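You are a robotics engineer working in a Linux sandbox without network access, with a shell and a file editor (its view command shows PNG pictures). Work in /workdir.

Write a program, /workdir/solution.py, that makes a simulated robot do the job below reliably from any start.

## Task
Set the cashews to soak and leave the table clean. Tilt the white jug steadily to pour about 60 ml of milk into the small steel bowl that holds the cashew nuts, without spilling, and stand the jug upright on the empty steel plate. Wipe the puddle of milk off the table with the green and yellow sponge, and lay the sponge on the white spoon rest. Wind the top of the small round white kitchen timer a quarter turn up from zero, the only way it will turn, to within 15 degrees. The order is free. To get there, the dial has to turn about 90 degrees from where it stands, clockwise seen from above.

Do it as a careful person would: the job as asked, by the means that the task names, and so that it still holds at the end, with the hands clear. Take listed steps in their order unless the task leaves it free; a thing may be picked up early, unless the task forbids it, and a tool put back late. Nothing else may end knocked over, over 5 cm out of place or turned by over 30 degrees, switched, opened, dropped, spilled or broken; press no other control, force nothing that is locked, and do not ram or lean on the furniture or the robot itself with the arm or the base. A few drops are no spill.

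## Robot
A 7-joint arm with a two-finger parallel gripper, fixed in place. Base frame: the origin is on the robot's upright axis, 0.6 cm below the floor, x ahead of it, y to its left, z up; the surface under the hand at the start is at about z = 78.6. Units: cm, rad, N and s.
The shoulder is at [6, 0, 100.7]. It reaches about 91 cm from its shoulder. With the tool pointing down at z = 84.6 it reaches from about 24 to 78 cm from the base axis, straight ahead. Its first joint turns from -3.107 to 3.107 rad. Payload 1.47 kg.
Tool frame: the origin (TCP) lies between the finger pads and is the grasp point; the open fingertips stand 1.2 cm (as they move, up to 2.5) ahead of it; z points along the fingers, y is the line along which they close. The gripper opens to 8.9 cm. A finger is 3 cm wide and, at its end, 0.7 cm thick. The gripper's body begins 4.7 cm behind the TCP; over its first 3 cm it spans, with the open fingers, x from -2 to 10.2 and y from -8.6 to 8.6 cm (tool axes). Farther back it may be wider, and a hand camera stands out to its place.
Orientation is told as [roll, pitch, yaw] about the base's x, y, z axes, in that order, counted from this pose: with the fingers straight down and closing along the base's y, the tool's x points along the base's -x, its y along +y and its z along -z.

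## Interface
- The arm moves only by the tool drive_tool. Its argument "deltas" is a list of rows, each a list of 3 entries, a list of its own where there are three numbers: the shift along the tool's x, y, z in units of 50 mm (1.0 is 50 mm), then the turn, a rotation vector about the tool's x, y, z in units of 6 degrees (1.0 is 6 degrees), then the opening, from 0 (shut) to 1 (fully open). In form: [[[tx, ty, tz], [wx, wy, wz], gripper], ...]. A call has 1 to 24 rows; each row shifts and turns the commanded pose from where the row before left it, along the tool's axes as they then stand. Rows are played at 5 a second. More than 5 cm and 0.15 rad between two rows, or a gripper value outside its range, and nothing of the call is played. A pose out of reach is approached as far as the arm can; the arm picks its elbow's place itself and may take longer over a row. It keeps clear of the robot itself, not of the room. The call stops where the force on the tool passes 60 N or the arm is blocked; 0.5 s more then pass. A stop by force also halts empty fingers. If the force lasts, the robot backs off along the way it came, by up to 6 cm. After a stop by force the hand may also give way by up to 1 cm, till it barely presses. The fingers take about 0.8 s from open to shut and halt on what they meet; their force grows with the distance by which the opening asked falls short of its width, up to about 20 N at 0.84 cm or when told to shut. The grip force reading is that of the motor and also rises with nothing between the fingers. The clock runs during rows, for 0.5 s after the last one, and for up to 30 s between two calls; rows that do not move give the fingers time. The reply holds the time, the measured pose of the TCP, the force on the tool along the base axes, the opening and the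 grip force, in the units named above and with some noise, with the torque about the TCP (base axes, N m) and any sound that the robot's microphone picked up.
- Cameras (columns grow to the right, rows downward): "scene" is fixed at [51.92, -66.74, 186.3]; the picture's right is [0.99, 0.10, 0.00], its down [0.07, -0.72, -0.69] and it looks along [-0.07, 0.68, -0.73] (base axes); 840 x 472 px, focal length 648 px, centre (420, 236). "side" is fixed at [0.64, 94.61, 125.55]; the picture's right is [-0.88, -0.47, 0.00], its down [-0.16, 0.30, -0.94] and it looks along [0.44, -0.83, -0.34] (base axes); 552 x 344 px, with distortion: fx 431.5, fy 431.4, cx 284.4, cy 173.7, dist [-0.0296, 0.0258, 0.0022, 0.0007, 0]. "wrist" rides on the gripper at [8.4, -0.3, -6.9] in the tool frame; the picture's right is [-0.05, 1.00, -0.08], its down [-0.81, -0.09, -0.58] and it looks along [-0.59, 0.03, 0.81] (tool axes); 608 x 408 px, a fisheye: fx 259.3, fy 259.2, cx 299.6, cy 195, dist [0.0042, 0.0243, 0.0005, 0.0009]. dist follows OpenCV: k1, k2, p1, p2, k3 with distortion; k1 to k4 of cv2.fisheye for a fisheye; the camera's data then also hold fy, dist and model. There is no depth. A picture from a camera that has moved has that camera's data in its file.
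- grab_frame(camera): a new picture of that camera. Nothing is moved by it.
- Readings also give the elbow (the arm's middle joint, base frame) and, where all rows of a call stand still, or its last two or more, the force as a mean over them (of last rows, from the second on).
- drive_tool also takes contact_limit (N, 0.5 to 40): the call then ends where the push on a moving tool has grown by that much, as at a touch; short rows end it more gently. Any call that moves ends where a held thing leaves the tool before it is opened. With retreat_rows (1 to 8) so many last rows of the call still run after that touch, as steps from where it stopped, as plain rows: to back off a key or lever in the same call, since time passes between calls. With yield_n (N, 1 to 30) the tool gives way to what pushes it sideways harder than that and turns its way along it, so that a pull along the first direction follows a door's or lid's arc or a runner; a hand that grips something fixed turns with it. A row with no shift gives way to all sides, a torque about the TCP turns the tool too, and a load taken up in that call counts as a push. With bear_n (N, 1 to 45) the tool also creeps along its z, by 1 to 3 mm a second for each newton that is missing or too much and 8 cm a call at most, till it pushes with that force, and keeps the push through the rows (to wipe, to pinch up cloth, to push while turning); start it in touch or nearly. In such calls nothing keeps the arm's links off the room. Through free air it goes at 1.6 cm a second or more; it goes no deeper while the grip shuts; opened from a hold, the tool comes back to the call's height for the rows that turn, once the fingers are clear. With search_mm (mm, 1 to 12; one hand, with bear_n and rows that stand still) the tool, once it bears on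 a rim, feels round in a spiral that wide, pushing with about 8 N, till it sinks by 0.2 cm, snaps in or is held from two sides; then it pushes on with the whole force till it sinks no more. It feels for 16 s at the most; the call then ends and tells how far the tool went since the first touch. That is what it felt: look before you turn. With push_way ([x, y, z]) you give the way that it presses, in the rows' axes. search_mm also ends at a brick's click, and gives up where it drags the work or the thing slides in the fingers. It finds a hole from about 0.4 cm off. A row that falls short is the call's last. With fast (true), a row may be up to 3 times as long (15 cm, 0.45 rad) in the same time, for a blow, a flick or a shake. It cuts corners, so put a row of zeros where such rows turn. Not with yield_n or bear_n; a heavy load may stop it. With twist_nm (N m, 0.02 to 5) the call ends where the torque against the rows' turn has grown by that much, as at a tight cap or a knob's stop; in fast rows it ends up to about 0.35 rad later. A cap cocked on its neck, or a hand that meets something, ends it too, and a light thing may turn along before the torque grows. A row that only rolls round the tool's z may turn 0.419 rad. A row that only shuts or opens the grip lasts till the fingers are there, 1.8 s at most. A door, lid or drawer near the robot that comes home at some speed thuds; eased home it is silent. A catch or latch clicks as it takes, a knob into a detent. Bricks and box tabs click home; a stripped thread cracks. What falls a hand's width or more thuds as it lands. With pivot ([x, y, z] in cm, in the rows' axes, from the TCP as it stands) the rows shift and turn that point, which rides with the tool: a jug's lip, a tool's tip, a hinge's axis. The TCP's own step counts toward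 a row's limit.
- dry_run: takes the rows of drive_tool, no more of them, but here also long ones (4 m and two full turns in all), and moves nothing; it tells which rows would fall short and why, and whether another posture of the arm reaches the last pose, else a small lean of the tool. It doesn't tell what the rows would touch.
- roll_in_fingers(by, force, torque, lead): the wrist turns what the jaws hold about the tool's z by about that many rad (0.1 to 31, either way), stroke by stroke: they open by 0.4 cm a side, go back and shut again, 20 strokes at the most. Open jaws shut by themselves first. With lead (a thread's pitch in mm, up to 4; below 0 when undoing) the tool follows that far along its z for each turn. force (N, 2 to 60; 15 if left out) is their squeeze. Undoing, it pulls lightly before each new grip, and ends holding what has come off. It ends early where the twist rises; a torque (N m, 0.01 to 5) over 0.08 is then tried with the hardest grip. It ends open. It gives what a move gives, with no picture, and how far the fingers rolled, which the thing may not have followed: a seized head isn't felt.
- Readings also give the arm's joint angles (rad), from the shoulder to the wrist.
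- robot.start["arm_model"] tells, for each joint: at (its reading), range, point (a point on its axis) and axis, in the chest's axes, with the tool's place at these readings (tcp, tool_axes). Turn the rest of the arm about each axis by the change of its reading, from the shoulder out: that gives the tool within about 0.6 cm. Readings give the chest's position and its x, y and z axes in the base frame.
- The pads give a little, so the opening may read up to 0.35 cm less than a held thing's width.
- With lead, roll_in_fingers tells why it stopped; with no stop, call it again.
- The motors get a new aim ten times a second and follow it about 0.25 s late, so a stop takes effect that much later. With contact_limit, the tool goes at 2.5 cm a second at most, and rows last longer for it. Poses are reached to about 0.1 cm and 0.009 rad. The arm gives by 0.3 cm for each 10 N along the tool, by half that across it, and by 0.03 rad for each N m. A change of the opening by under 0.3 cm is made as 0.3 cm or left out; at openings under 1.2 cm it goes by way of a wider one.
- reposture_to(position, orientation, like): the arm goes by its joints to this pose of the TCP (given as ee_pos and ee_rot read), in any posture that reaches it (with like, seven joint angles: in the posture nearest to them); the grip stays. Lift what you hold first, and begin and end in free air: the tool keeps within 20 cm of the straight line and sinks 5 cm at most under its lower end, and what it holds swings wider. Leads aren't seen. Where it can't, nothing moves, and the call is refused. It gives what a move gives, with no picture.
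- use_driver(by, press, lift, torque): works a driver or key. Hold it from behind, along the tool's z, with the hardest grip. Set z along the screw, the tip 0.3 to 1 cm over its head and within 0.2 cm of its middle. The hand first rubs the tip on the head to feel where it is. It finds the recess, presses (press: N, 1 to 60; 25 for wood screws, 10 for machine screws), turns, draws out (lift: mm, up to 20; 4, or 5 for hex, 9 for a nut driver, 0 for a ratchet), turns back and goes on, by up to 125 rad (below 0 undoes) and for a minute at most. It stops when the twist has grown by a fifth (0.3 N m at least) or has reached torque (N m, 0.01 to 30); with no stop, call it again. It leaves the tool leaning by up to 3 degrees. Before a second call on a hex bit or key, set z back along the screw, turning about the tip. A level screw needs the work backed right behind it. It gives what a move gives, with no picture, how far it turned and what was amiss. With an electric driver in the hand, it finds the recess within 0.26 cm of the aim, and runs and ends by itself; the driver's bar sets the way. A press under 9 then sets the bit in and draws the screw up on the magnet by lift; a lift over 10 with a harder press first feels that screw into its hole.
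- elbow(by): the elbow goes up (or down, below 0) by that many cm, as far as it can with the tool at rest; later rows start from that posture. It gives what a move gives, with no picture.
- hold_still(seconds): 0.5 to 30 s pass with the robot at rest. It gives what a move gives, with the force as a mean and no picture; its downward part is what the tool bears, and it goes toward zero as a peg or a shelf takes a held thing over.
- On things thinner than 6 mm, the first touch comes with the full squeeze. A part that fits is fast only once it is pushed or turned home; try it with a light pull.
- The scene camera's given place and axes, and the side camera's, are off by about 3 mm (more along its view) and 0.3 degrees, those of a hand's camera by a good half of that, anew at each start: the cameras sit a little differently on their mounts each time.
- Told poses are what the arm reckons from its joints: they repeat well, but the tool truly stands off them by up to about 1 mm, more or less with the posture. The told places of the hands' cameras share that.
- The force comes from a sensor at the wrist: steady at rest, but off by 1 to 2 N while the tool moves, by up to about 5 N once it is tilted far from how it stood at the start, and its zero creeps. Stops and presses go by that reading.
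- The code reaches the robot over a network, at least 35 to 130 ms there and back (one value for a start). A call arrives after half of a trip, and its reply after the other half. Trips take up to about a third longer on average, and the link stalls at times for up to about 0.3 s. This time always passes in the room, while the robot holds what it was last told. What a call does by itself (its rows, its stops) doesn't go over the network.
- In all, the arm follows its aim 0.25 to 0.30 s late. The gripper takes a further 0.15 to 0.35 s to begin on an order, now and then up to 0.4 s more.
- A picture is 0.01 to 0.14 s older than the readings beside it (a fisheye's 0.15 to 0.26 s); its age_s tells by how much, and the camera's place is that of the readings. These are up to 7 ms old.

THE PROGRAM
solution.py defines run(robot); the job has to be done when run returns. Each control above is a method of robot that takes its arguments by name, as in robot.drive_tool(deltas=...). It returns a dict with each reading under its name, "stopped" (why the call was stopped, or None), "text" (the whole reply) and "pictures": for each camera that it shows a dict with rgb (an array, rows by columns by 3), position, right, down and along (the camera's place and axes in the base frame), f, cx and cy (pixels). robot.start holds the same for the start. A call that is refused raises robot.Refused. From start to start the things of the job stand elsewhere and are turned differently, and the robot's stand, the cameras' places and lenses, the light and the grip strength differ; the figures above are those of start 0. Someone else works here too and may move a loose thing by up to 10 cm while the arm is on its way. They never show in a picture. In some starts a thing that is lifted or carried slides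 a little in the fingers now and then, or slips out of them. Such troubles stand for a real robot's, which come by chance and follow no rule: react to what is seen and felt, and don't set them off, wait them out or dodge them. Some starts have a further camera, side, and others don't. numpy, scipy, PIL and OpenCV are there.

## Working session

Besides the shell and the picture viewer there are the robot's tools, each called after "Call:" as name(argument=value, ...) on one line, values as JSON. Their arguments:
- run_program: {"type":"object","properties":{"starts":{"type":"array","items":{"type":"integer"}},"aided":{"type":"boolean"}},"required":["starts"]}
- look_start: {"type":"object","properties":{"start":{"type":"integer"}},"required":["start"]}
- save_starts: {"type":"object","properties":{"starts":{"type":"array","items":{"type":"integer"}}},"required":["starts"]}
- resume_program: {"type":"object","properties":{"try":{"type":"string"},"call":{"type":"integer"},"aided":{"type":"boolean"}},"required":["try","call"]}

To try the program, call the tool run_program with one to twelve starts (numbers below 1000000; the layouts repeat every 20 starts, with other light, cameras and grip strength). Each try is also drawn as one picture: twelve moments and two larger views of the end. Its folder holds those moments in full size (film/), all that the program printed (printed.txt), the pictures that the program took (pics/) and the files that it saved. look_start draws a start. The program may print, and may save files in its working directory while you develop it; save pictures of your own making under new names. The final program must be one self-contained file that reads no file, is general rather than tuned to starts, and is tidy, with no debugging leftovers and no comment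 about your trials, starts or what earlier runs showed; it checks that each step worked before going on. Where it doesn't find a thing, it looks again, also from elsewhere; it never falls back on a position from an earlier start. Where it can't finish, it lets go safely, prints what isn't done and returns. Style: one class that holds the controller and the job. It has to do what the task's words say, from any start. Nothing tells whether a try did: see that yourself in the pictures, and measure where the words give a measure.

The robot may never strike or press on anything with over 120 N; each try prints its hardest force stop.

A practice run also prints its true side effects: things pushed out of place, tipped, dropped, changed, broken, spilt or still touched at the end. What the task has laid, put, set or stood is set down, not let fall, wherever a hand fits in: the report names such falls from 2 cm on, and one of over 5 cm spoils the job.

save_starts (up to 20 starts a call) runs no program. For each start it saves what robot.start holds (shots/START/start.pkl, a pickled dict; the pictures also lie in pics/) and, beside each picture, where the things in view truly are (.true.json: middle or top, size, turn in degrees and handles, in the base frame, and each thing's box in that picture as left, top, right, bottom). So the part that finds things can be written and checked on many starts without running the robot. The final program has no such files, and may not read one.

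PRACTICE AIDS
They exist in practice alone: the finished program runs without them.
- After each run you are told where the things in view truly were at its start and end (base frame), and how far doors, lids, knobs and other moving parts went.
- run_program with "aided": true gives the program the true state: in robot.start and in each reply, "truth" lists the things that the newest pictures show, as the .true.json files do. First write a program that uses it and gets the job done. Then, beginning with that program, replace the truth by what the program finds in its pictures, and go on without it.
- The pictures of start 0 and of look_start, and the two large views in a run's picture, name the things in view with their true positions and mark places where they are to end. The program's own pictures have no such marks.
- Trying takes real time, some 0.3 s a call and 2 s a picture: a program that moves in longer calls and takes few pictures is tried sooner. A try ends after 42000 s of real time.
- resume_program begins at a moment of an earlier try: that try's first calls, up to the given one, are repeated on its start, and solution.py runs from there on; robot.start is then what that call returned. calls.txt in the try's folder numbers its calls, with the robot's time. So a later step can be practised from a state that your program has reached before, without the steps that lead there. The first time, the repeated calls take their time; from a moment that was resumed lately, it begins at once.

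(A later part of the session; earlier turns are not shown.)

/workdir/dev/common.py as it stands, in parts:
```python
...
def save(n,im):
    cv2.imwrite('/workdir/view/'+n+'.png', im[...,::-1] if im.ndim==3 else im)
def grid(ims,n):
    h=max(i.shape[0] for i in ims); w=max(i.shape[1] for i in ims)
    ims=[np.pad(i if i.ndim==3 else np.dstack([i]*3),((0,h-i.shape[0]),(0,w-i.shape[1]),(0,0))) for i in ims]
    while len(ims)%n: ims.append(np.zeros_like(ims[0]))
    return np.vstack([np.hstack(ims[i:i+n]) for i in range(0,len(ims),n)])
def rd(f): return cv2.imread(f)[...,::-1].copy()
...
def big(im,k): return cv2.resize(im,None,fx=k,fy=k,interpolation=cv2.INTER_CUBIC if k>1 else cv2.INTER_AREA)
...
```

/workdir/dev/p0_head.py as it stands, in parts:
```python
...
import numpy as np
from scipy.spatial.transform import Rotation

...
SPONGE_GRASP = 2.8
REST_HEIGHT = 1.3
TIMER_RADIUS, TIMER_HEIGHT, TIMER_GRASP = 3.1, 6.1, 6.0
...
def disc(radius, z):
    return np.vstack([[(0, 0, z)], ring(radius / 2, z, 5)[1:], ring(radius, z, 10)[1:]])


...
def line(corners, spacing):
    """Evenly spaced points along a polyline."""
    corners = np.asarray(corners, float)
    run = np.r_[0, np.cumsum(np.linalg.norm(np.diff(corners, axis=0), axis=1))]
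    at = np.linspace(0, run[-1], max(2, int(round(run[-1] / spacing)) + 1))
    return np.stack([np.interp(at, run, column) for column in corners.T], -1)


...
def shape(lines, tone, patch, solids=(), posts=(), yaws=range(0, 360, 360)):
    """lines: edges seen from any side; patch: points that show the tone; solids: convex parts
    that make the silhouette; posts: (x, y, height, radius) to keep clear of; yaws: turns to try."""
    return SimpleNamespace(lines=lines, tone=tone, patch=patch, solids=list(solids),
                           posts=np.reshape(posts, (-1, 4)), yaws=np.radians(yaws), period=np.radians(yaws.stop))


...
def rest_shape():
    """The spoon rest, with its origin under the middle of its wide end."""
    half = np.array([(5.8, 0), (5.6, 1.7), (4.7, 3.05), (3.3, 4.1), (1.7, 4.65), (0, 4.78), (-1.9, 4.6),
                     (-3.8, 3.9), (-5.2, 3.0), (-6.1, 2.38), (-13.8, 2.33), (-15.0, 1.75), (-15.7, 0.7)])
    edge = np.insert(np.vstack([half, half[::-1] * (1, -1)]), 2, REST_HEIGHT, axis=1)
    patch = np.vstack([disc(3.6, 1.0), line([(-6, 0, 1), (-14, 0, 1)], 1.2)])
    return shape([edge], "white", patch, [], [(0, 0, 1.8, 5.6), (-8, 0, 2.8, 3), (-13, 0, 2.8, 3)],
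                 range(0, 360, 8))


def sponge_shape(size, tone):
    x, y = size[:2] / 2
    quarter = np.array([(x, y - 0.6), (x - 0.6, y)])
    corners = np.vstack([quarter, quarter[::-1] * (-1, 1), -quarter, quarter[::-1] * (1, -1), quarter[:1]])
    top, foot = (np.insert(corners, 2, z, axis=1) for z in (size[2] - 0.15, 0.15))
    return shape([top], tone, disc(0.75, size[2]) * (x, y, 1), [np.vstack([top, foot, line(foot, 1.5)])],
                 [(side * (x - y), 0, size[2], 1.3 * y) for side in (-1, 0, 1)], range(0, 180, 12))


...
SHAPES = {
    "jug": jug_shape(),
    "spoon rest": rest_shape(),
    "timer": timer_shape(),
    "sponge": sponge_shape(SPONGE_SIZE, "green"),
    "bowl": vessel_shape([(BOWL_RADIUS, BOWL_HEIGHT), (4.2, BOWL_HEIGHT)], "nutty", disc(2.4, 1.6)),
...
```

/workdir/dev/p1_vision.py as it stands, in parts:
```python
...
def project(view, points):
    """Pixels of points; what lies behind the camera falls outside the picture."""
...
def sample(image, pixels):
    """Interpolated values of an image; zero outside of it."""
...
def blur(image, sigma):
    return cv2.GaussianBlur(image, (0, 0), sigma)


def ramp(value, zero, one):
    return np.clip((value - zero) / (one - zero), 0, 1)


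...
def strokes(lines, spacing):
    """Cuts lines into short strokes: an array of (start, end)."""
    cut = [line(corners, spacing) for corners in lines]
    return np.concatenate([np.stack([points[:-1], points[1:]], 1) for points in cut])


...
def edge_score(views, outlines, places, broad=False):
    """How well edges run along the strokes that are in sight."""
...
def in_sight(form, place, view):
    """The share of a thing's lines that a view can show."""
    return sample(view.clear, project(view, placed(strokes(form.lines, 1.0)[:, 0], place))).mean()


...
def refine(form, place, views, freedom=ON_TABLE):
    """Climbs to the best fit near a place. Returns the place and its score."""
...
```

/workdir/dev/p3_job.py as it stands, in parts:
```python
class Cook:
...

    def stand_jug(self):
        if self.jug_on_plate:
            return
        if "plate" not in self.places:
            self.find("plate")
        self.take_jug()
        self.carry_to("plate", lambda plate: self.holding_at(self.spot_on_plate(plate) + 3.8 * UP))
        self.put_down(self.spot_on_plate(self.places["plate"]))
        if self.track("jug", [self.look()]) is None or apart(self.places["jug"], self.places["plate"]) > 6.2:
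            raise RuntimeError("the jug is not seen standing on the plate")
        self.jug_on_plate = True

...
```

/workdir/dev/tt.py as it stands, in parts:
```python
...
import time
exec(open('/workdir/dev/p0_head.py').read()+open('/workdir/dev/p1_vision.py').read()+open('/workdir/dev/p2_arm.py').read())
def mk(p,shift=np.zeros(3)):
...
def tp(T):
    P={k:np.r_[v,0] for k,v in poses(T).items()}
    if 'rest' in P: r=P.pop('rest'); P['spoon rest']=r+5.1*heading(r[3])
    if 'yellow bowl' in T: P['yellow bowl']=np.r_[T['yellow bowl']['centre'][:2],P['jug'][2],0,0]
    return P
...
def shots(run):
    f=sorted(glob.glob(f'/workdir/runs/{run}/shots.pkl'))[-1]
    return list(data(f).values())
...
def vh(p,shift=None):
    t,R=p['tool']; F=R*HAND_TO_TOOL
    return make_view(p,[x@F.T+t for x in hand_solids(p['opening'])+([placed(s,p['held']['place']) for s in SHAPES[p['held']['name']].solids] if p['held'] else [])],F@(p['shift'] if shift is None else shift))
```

View /workdir/view/a.png

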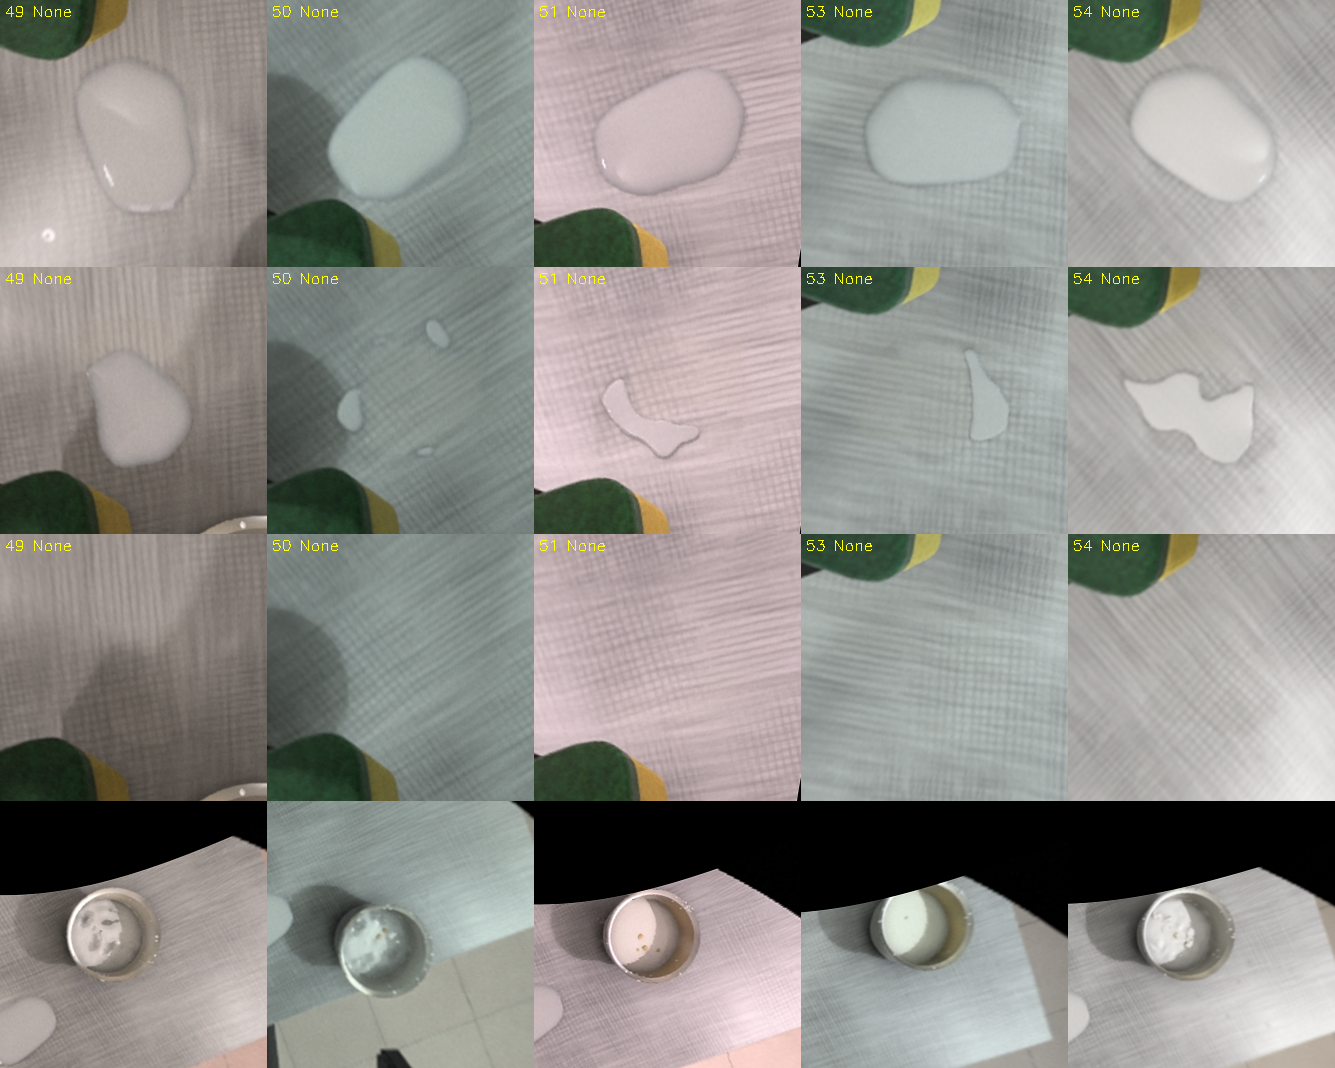

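```bash
cd /workdir/dev; python - <<'E'
s=open('p0_head.py').read()
i=s.index("    half = np.array([(5.8, 0)"); j=s.index("def sponge_shape")
s=s[:i]+'''    half = np.array([(5.8, 0), (5.5, 1.8), (4.7, 3.15), (3.4, 4.15), (1.8, 4.7), (0, 4.85), (-2.0, 4.65),
                     (-3.9, 3.95), (-5.3, 3.0), (-6.2, 2.5), (-13.9, 2.44), (-15.1, 1.85), (-15.75, 0.8)])
    edge = np.insert(np.vstack([half, half[::-1] * (1, -1)]), 2, REST_HEIGHT, axis=1)
    solids = [np.vstack([part, part * (1, 1, 0.6)]) for part in (edge[edge[:, 0] > -6], edge[edge[:, 0] < -6])]
    patch = np.vstack([disc(3.6, 1.0), line([(-6, 0, 1), (-14, 0, 1)], 1.2)])
    return shape([edge], "white", patch, solids, [(0, 0, 2, 5.6), (-8, 0, 2.8, 3), (-13, 0, 2.8, 3)],
                 range(0, 360, 8))


'''+s[j:]
s=s.replace("REST_HEIGHT = 1.3","REST_HEIGHT = 1.5")
s=s.replace("from scipy.spatial","from scipy.ndimage import binary_fill_holes\nfrom scipy.spatial")
open('p0_head.py','w').write(s)
E
cat > /tmp/a.py <<'E'
import sys; sys.path.insert(0,'/workdir/dev')
from tt import *
f=SHAPES['spoon rest']; g=SimpleNamespace(**{**vars(f),'solids':[]})
def left(view,centre,t):
    ticks=np.arange(-8,8,.06); pts=np.stack(np.meshgrid(ticks,ticks,[0.0]),-1)[:,:,0]+centre[:3]
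    px=project(view,pts); grey=sample(view.log,px).mean(-1); clear=cv2.erode(sample(view.clear,px),np.ones((15,15)))>.99
    dark=(blur(grey,1.3)-blur(grey,6)<-t)&clear
    isl=cv2.morphologyEx(np.uint8(binary_fill_holes(dark)&~dark),cv2.MORPH_OPEN,cv2.getStructuringElement(cv2.MORPH_ELLIPSE,(9,9)))
    return isl.sum()*.0036,dark,isl
ims=[]
for s in (49,50,51,53,54):
    S=shots(f'013_start{s}')
    side=[p for p in S if 'lay_sponge' in p['by'] and 'carry_to' in p['by'] and p.get('model')=='fisheye']
    use=[side[0]]+[p for p in side if p['by'][-2]=='find'][:1]+[S[1],S[3]]; P=tp(side[0]['truth'])['spoon rest']
    V=[vh(p,S[-1]['shift']) for p in use]
    print(s,[(round(refine(f,P,[v])[1],2),round(refine(g,P,[v])[1],2)) for v in V])
    W=[p for p in S if 'view_of_puddle' in p['by']]; c=W[0]['puddle'].mean(0)
    V=[vh(p) for p in W]
    print('   ',[[round(float(left(v,c,t)[0]),1) for v in V] for t in (.004,.008,.012,.016,.022)])
    ims.append(grid([np.uint8(l[1]*100+l[2]*255) for l in [left(v,c,.012) for v in V]],1))
save('a',big(grid(ims,5),.7))
E
python /tmp/a.py
```

```text
49 [(0.48, 0.54), (0.64, 0.64), (0.87, 0.99)]
    [[34.5, 26.4, 0.0], [41.2, 0.0, 0.0], [0.0, 0.0, 0.0], [0.0, 0.0, 0.0], [0.0, 0.0, 0.0]]
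50 [(0.46, 0.5), (0.76, 0.87), (0.67, 0.75), (0.57, 0.7)]
    [[0.0, 1.4, 0.0], [0.0, 1.6, 0.0], [0.0, 1.4, 0.0], [0.0, 1.5, 0.0], [0.0, 0.0, 0.0]]
51 [(0.48, 0.48), (0.68, 0.79), (0.76, 0.81), (0.87, 1.0)]
    [[41.5, 0.0, 0.0], [44.4, 0.0, 0.0], [44.9, 0.0, 0.0], [45.3, 0.0, 0.0], [0.0, 0.0, 0.0]]
53 [(0.43, 0.5), (0.76, 0.86), (0.73, 0.82), (0.57, 0.7)]
    [[0.0, 0.0, 0.0], [0.0, 0.0, 0.0], [0.0, 0.0, 0.0], [0.0, 0.0, 0.0], [0.0, 0.0, 0.0]]
54 [(0.5, 0.48), (0.73, 0.83), (0.69, 0.74), (0.6, 0.67)]
    [[42.2, 22.4, 0.0], [43.5, 22.7, 0.0], [44.1, 22.9, 0.0], [44.6, 0.0, 0.0], [0.0, 0.0, 0.0]]
```

View /workdir/view/a.png

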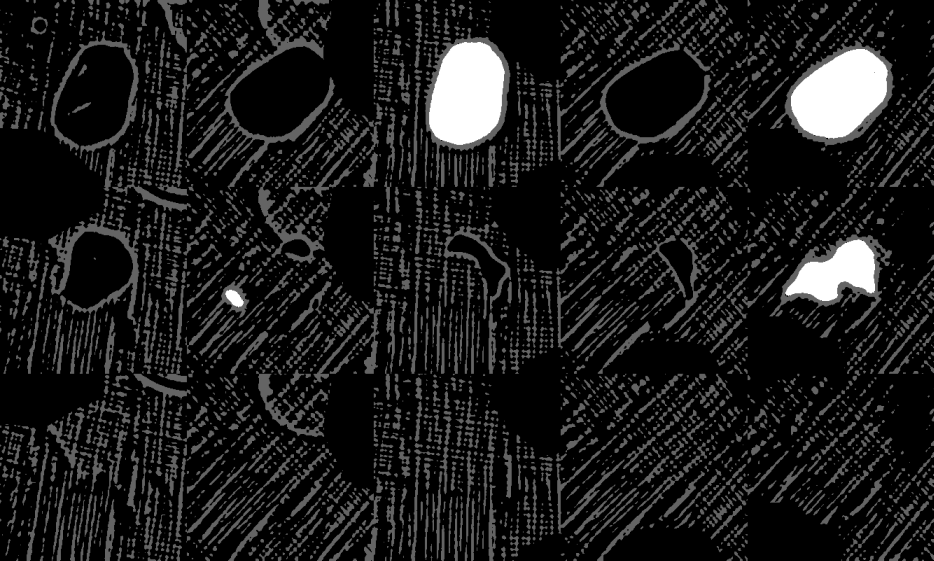

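```bash
cd /workdir/dev; python - <<'E'
s=open('p0_head.py').read()
i=s.index("    half = np.array([(5.8, 0)"); j=s.index("def sponge_shape")
s=s[:i]+'''    half = np.array([(5.75, 0, 1.1), (5.4, 1.8, 1.3), (4.7, 3.2, 1.3), (3.5, 4.1, 1.2), (2.2, 4.7, 1.2),
                     (0, 4.88, 1.3), (-2.2, 4.6, 1.9), (-4.0, 3.95, 1.8), (-5.5, 3.0, 1.4), (-6.2, 2.58, 1.5),
                     (-14.1, 2.53, 1.35), (-15.1, 1.95, 1.3), (-15.8, 1.0, 1.1)])
    patch = np.vstack([disc(3.6, 1.0), line([(-6, 0, 1), (-14, 0, 1)], 1.2)])
    return shape([np.vstack([half, half[::-1] * (1, -1, 1)])], "white", patch, [],
                 [(0, 0, 2, 5.6), (-8, 0, 2.8, 3), (-13, 0, 2.8, 3)], range(0, 360, 8))


'''+s[j:]
s=s.replace("from scipy.ndimage import binary_fill_holes\n","")
open('p0_head.py','w').write(s)
E
cat > /tmp/a.py <<'E'
import sys; sys.path.insert(0,'/workdir/dev')
from tt import *
f=SHAPES['spoon rest']
def left(view,centre,t):
    ticks=np.arange(-8,8,.06); pts=np.stack(np.meshgrid(ticks,ticks,[0.0]),-1)[:,:,0]+centre[:3]
    px=project(view,pts); grey=sample(view.log,px).mean(-1); clear=cv2.erode(sample(view.clear,px),np.ones((15,15)))>.99
    dark=(blur(grey,6)-blur(grey,1.3))*clear; K=cv2.getStructuringElement(cv2.MORPH_ELLIPSE,(11,11))
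    n,lab=cv2.connectedComponents(cv2.erode(np.uint8((dark<t)&clear),K)); depth=cv2.dilate(dark,K); out=[]
    for i in range(1,n):
        m=cv2.dilate(np.uint8(lab==i),K); b=m>cv2.erode(m,None,borderValue=0)
        out.append((round(float(np.percentile(depth[b],25))*1000),round(float(m.sum()*.0036),1)))
    return sorted(out)[::-1][:3]
for s in (49,50,51,53,54):
    S=shots(f'013_start{s}')
    side=[p for p in S if 'lay_sponge' in p['by'] and 'carry_to' in p['by'] and p.get('model')=='fisheye']
    use=[side[0]]+[p for p in side if p['by'][-2]=='find'][:1]+[S[1],S[3]]; P=tp(side[0]['truth'])['spoon rest']
    V=[vh(p,S[-1]['shift']) for p in use]
    print(s,[(round(refine(f,P,[v])[1],2)) for v in V])
    W=[p for p in S if 'view_of_puddle' in p['by']]; c=W[0]['puddle'].mean(0)
    V=[vh(p) for p in W]
    for t in (.006,.01): print('   ',[left(v,c,t) for v in V])
E
python /tmp/a.py; cd ../runs; grep -h -e 'track bowl' -e check_hold -e 'track plate' -e 'track sponge' -e touch_down 013_start{49,51}/log.txt | cut -c1-170
```

```text
49 [0.78, 0.69, 0.95]
    [[(27, 0.4), (24, 0.5), (21, 0.5)], [(106, 2.5), (39, 26.9), (37, 0.3)], [(128, 2.5), (40, 0.7), (37, 0.4)]]
    [[(27, 0.6), (25, 1.2), (25, 1.1)], [(106, 2.5), (45, 27.5), (37, 0.3)], [(128, 2.5), (40, 0.7), (38, 0.4)]]
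50 [0.72, 0.75, 0.8, 0.62]
    [[(28, 0.4), (28, 0.3), (27, 0.4)], [(85, 2.5), (65, 1.4), (31, 0.7)], [(32, 0.3), (29, 0.6), (28, 0.7)]]
    [[(51, 45.5), (30, 1.0), (29, 2.8)], [(85, 2.6), (65, 1.4), (38, 0.3)], [(36, 0.6), (34, 0.5), (30, 2.7)]]
51 [0.71, 0.81, 0.93, 0.96]
    [[(36, 0.8), (25, 0.3), (24, 0.9)], [(70, 8.6), (38, 0.3), (29, 0.4)], [(37, 0.3), (30, 0.4), (25, 0.5)]]
    [[(68, 44.7), (34, 0.9), (30, 0.3)], [(70, 8.8), (42, 0.5), (35, 0.3)], [(42, 0.3), (41, 0.4), (40, 0.4)]]
53 [0.69, 0.76, 0.87, 0.64]
    [[(50, 43.4), (31, 0.4), (30, 0.5)], [(65, 6.5), (33, 0.3), (24, 0.6)], [(35, 0.4), (26, 0.3), (25, 0.7)]]
    [[(54, 43.8), (30, 0.6), (28, 0.8)], [(64, 6.6), (41, 0.5), (31, 0.4)], [(35, 0.5), (35, 0.4), (33, 0.7)]]
54 [0.72, 0.78, 0.8, 0.65]
    [[(39, 42.9), (26, 0.3), (21, 0.9)], [(65, 22.5), (26, 0.5), (22, 0.5)], [(28, 0.5), (21, 0.7), (20, 0.5)]]
    [[(43, 43.8), (25, 0.6), (24, 0.4)], [(65, 22.7), (27, 0.6), (24, 2.0)], [(28, 0.5), (26, 0.5), (26, 0.4)]]
59.1 #10 track bowl -> 0.45 [46.04, -21.92, 77.48, 0.0] 0.52 w
60.3 #11 check_hold -> False [-0.0, -0.0, -6.06, -0.0, -0.0] op 7.23 27.7 true [-0.04, -0.1, -6.13] 1 lean 0.0
64.4 #12 track bowl -> 0.59 [45.6, -21.52, 77.48, 0.0] 0.59 S
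69.3 #13 check_hold -> False [-0.0, -0.0, -6.06, -0.0, -0.0] op 7.23 28.2 true [-0.03, -0.09, -6.08] 30 lean 30.42
83.6 #14 track plate -> 0.2 [67.04, -22.56, 77.48, 0.0] 0.57 w
84.8 #15 check_hold -> False [-0.0, -0.0, -6.06, -0.0, -0.0] op 7.23 27.8 true [-0.09, -0.08, -6.11] 1 lean 0.17
89.2 #15 touch_down 3.2 2.5 ->  6.45 [0.2, -0.1, -4.2] 7.23 27.2
125.4 #23 track bowl -> 0.0 [46.04, -21.92, 77.48, 0.0] 0.48 w
126.6 #24 check_hold -> False [-0.0, -0.0, -6.08, -0.0, -0.0] op 7.2 27.8 true [-0.12, -0.06, -6.1] 0 lean -0.23
130.6 #25 track bowl -> 0.59 [45.6, -21.52, 77.48, 0.0] 0.7 S
135.5 #26 check_hold -> False [-0.0, -0.0, -6.08, -0.0, -0.0] op 7.2 26.9 true [-0.09, -0.09, -6.18] 42 lean 42.4
149.9 #27 track plate -> 0.04 [67.0, -22.56, 77.48, 0.0] 0.55 w
151.2 #28 check_hold -> False [-0.0, -0.0, -6.08, -0.0, -0.0] op 7.2 27.8 true [-0.15, -0.09, -6.12] 0 lean -0.11
155.7 #28 touch_down 3.2 2.5 ->  6.51 [0.1, 0.1, -4.1] 7.2 28.0
172.0 #33 track sponge -> 0.27 [38.04, 3.2, 77.48, -0.08] 0.96 w
174.7 #34 track sponge -> 0.06 [38.0, 3.16, 77.48, -0.08] 0.96 w
189.3 #37 check_hold -> False [-0.0, -0.0, -2.94, -0.0, -0.0] op 4.83 6.7 true [-0.11, -0.03, -3.23] None lean -0.23
193.9 #37 touch_down 3.5 3 ->  3.04 [-0.4, 0.0, 2.0] 4.83 7.3
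205.6 #39 check_hold -> False [-0.0, -0.0, -2.94, -0.0, -0.0] op 4.83 6.3 true [-0.06, 0.02, -3.23] None lean -0.29
208.9 #39 touch_down 2.5 3 ->  3.08 [-0.1, -0.1, 1.4] 4.83 6.5
235.8 #42 check_hold -> False [-0.0, -0.0, -2.94, -0.0, -0.0] op 4.83 6.4 true [-0.13, -0.03, -3.16] None lean 0.11
239.7 #42 touch_down 3.2 2.5 ->  4.44 [-0.5, 0.3, 1.5] 4.83 6.8
245.2 #43 track sponge -> 0.54 [65.02, -5.28, 78.78, 0.09] 0.51 w
249.9 #44 track plate ->  [67.0, -22.56, 77.48, 0.0] 0.09 w
55.2 #10 track bowl -> 0.06 [41.16, -27.0, 77.52, 0.0] 0.57 w
56.6 #11 check_hold -> False [-0.0, -0.0, -6.09, -0.0, -0.0] op 7.31 28.2 true [-0.13, 0.09, -5.87] 0 lean 0.06
60.6 #12 track bowl ->  [41.16, -27.0, 77.52, 0.0] 0.14 S
65.7 #13 check_hold -> False [-0.0, -0.0, -6.09, -0.0, -0.0] op 7.31 28.0 true [-0.09, 0.02, -5.91] 28 lean 28.19
80.1 #14 track plate -> 0.14 [63.56, -28.12, 77.52, 0.0] 0.79 w
81.4 #15 check_hold -> True [0.0, 0.0, -5.69, 0.01, 0.0] op 7.31 27.8 true [-0.1, -0.01, -5.91] 0 lean 0.0
85.3 #15 touch_down 3.2 2.5 ->  6.52 [-0.1, 0.3, -2.7] 7.31 28.2
102.4 #20 track sponge -> 0.2 [48.52, 12.52, 77.52, 1.72] 0.92 w
107.7 #21 track sponge -> 0.18 [48.6, 12.36, 77.52, 1.72] 0.69 w
126.0 #24 check_hold -> False [-0.0, -0.0, -2.94, -0.0, -0.0] op 4.76 6.6 true [0.16, 0.02, -2.98] None lean 0.11
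130.6 #24 touch_down 3.5 3 ->  3.05 [-0.3, 0.3, 1.4] 4.76 7.6
137.5 #26 check_hold -> False [-0.0, -0.0, -2.94, -0.0, -0.0] op 4.76 7.0 true [0.17, 0.07, -2.99] None lean 0.11
141.0 #26 touch_down 2.5 3 ->  3.05 [-0.4, 0.2, 0.8] 4.76 7.5
170.2 #30 check_hold -> False [-0.0, -0.0, -2.94, -0.0, -0.0] op 4.76 7.7 true [0.08, 0.01, -2.91] None lean 0.34
174.4 #30 touch_down 3.2 2.5 ->  2.97 [-0.4, 0.1, 0.5] 4.76 7.8
188.9 #32 track sponge -> 0.2 [48.7, 12.5, 77.52, 1.73] 0.93 w
195.0 #33 track sponge -> 0.12 [48.66, 12.42, 77.52, 1.72] 0.7 w
216.6 #36 check_hold -> False [-0.0, -0.0, -3.04, -0.0, -0.0] op 4.76 7.3 true [0.03, -0.08, -3.04] None lean 0.11
220.3 #36 touch_down 3.2 2.5 ->  4.65 [-0.3, 0.3, 1.2] 4.76 6.6
226.0 #37 track sponge -> 0.56 [61.87, -9.74, 78.82, -0.23] 0.58 w
```

```bash
cd /workdir/dev; cat > /tmp/b.py <<'E'
import sys; sys.path.insert(0,'/workdir/dev')
from tt import *
ims=[];im2=[]
for r in ('013_start49','013_start51','013_start54','010_start28'):
    S=shots(r)
    p=[p for p in S if p['by'][-2:]==['lay_sponge','look']][-1]
    ims.append(big(p['rgb'][:,60:548],.7)); t=S[-1]['truth']['sponge']; print(t,p['table'])
    f=rd(sorted(glob.glob(f'/workdir/runs/{r}/film/*'))[-1]); g=f.astype(int); m=(g[...,1]-g[...,0]>15)&(g[...,1]-g[...,2]>15); m[:,470:]=0
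    y,x=[int(np.median(a)) for a in np.nonzero(m)]; im2.append(big(f[y-35:y+45,x-43:x+42],4))
save('a',grid(ims+im2,4))
print(S[-1]['truth']['spoon rest'])
E
python /tmp/b.py
```

```text
{'name': 'sponge', 'centre': [65.1, -5.4, 80.6], 'corners': [[69.9, -8.2, 80.2], [69.1, -1.9, 82.0], [60.2, -2.7, 81.0], [61.0, -8.9, 79.2]], 'top_z': 82.9} 77.47999999999999
{'name': 'sponge', 'centre': [61.9, -9.9, 80.9], 'corners': [[66.8, -7.9, 82.2], [58.2, -5.8, 81.2], [56.9, -12.0, 79.5], [65.6, -14.0, 80.5]], 'top_z': 83.2} 77.52
{'name': 'sponge', 'centre': [58.6, 28.2, 80.9], 'corners': [[61.0, 33.2, 80.5], [53.3, 28.7, 79.5], [56.3, 23.2, 81.2], [64.0, 27.7, 82.2]], 'top_z': 83.2} 77.72
{'name': 'sponge', 'centre': [61.0, -6.5, 80.6], 'corners': [[65.7, -9.2, 79.7], [65.1, -2.8, 81.1], [56.2, -3.9, 81.7], [56.8, -10.2, 80.1]], 'top_z': 82.8} 77.32
{'name': 'spoon rest', 'centre': [65.7, -5.5, 78.8], 'size': [21.8, 9.5, 2.8], 'yaw': -163.0, 'tilt': 0, 'foot_top_z': [77.4, 80.2]}
```

View /workdir/view/a.png

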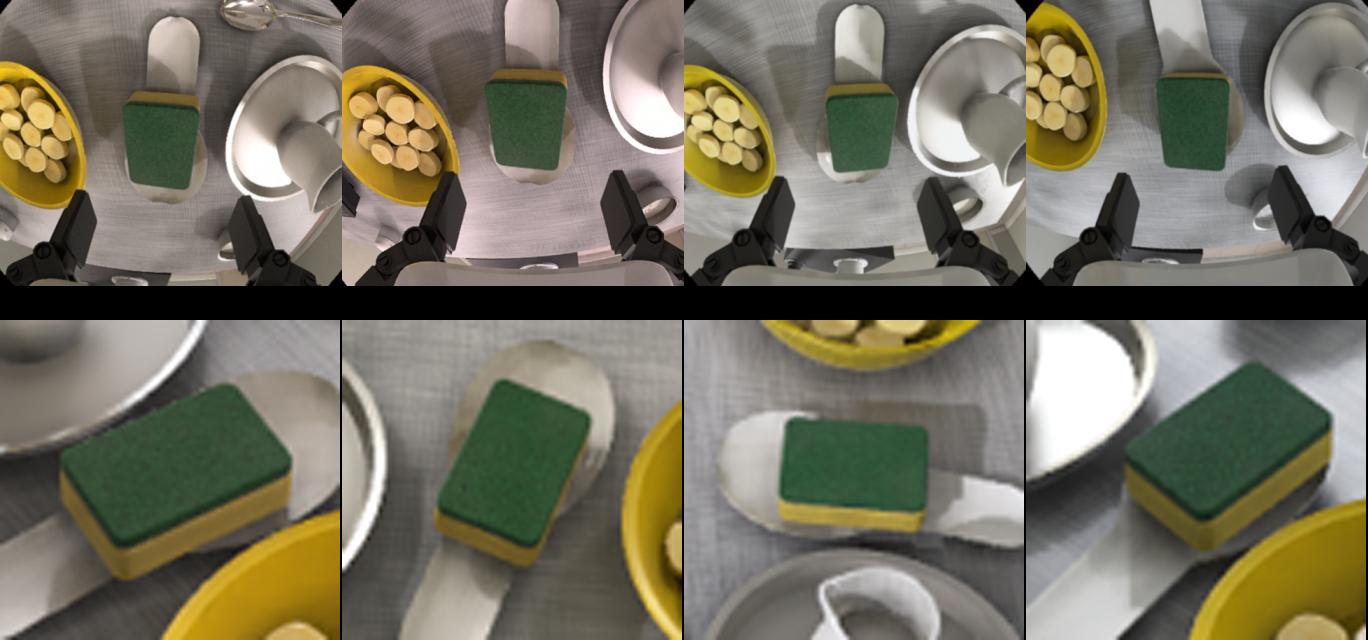

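```bash
cd /workdir/dev; cat > /tmp/a.py <<'E'
import sys; sys.path.insert(0,'/workdir/dev')
from tt import *
sets=[]; F0=SHAPES['spoon rest']
for s in (49,50,51,53,54):
    S=shots(f'013_start{s}')
    side=[p for p in S if 'lay_sponge' in p['by'] and 'carry_to' in p['by'] and p.get('model')=='fisheye']
    use=[side[0]]+[p for p in side if p['by'][-2]=='find'][:1]+[S[1],S[3]]+[p for p in S if 'stand_jug' in p['by']][0:3:2]
    P=tp(side[0]['truth'])['spoon rest']
    sets.append([[v for v in [vh(p,S[-1]['shift']) for p in use] if in_sight(F0,P,v)>.5],P])
half = np.array([(5.8, 0), (5.6, 1.7), (4.7, 3.05), (3.3, 4.1), (1.7, 4.65), (0, 4.78), (-1.9, 4.6),
                     (-3.8, 3.9), (-5.2, 3.0), (-6.1, 2.38), (-13.8, 2.33), (-15.0, 1.75), (-15.7, 0.7)])
def edge(q):
    h=half+q[9:].reshape(-1,2); h[0,1]=0
    e=np.vstack([h,h[::-1]*(1,-1)]); x,y=e.T; w=ramp(x,-3,-7)
    return np.c_[x+q[7],y+q[5]*(1-w)+q[6]*w,(q[0]+q[1]*y/4.8+q[8]*x/6)*(1-w)+w*(q[2]+q[3]*y/2.4+q[4]*(x+10)/5)]
def sc(q,broad): 
    m=strokes([edge(q)],.4); return np.mean([edge_score([v],[m],P,broad) for V,P in sets for v in V])
q=np.r_[1.5,-1.1,1.5,-.6,np.zeros(5+26)]
for step,broad,n in ((.2,True,9),(.1,True,9),(.1,False,9),(.1,False,35),(.05,False,35)):
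    for it in range(4 if n==9 else 2):
        best=sc(q,broad)
        for i in range(n):
            for d in (-step,step):
                g=q.copy(); g[i]+=d; z=sc(g,broad)
                if z>best+3e-4: best,q=z,g
        f=SimpleNamespace(**{**vars(F0),'lines':[edge(q)]})
        if not broad:
            for s in sets: s[1]=refine(f,s[1],s[0])[0]
print(q[:9].round(2),(half+q[9:].reshape(-1,2)).round(2).tolist(),best)
print([[round(refine(f,P,[v])[1],2) for v in V] for V,P in sets])
print([[round(refine(F0,P,[v])[1],2) for v in V] for V,P in sets])
E
python /tmp/a.py
```

```text
[ 0.85 -0.25  1.4   0.35  0.4  -0.1   0.   -0.2   0.3 ] [[5.95, 0.0], [5.6, 1.7], [4.9, 3.15], [3.4, 4.2], [1.7, 4.7], [0.0, 4.78], [-1.9, 4.6], [-3.85, 3.9], [-5.15, 3.0], [-6.05, 2.43], [-14.0, 2.38], [-15.1, 1.7], [-15.7, 0.8]] 0.80149704
[[0.76, 0.73, 0.89, 0.93, 0.71], [0.74, 0.87, 0.77, 0.86, 0.7, 0.8], [0.77, 0.8, 0.91, 0.86, 0.96, 0.92], [0.71, 0.85, 0.78, 0.84, 0.78, 0.83], [0.75, 0.81, 0.76, 0.88, 0.82, 0.79]]
[[0.75, 0.69, 0.95, 0.48, 0.46], [0.72, 0.76, 0.8, 0.62, 0.48, 0.5], [0.71, 0.81, 0.93, 0.96, 0.64, 0.62], [0.68, 0.75, 0.87, 0.64, 0.5, 0.52], [0.72, 0.78, 0.8, 0.65, 0.53, 0.53]]
```

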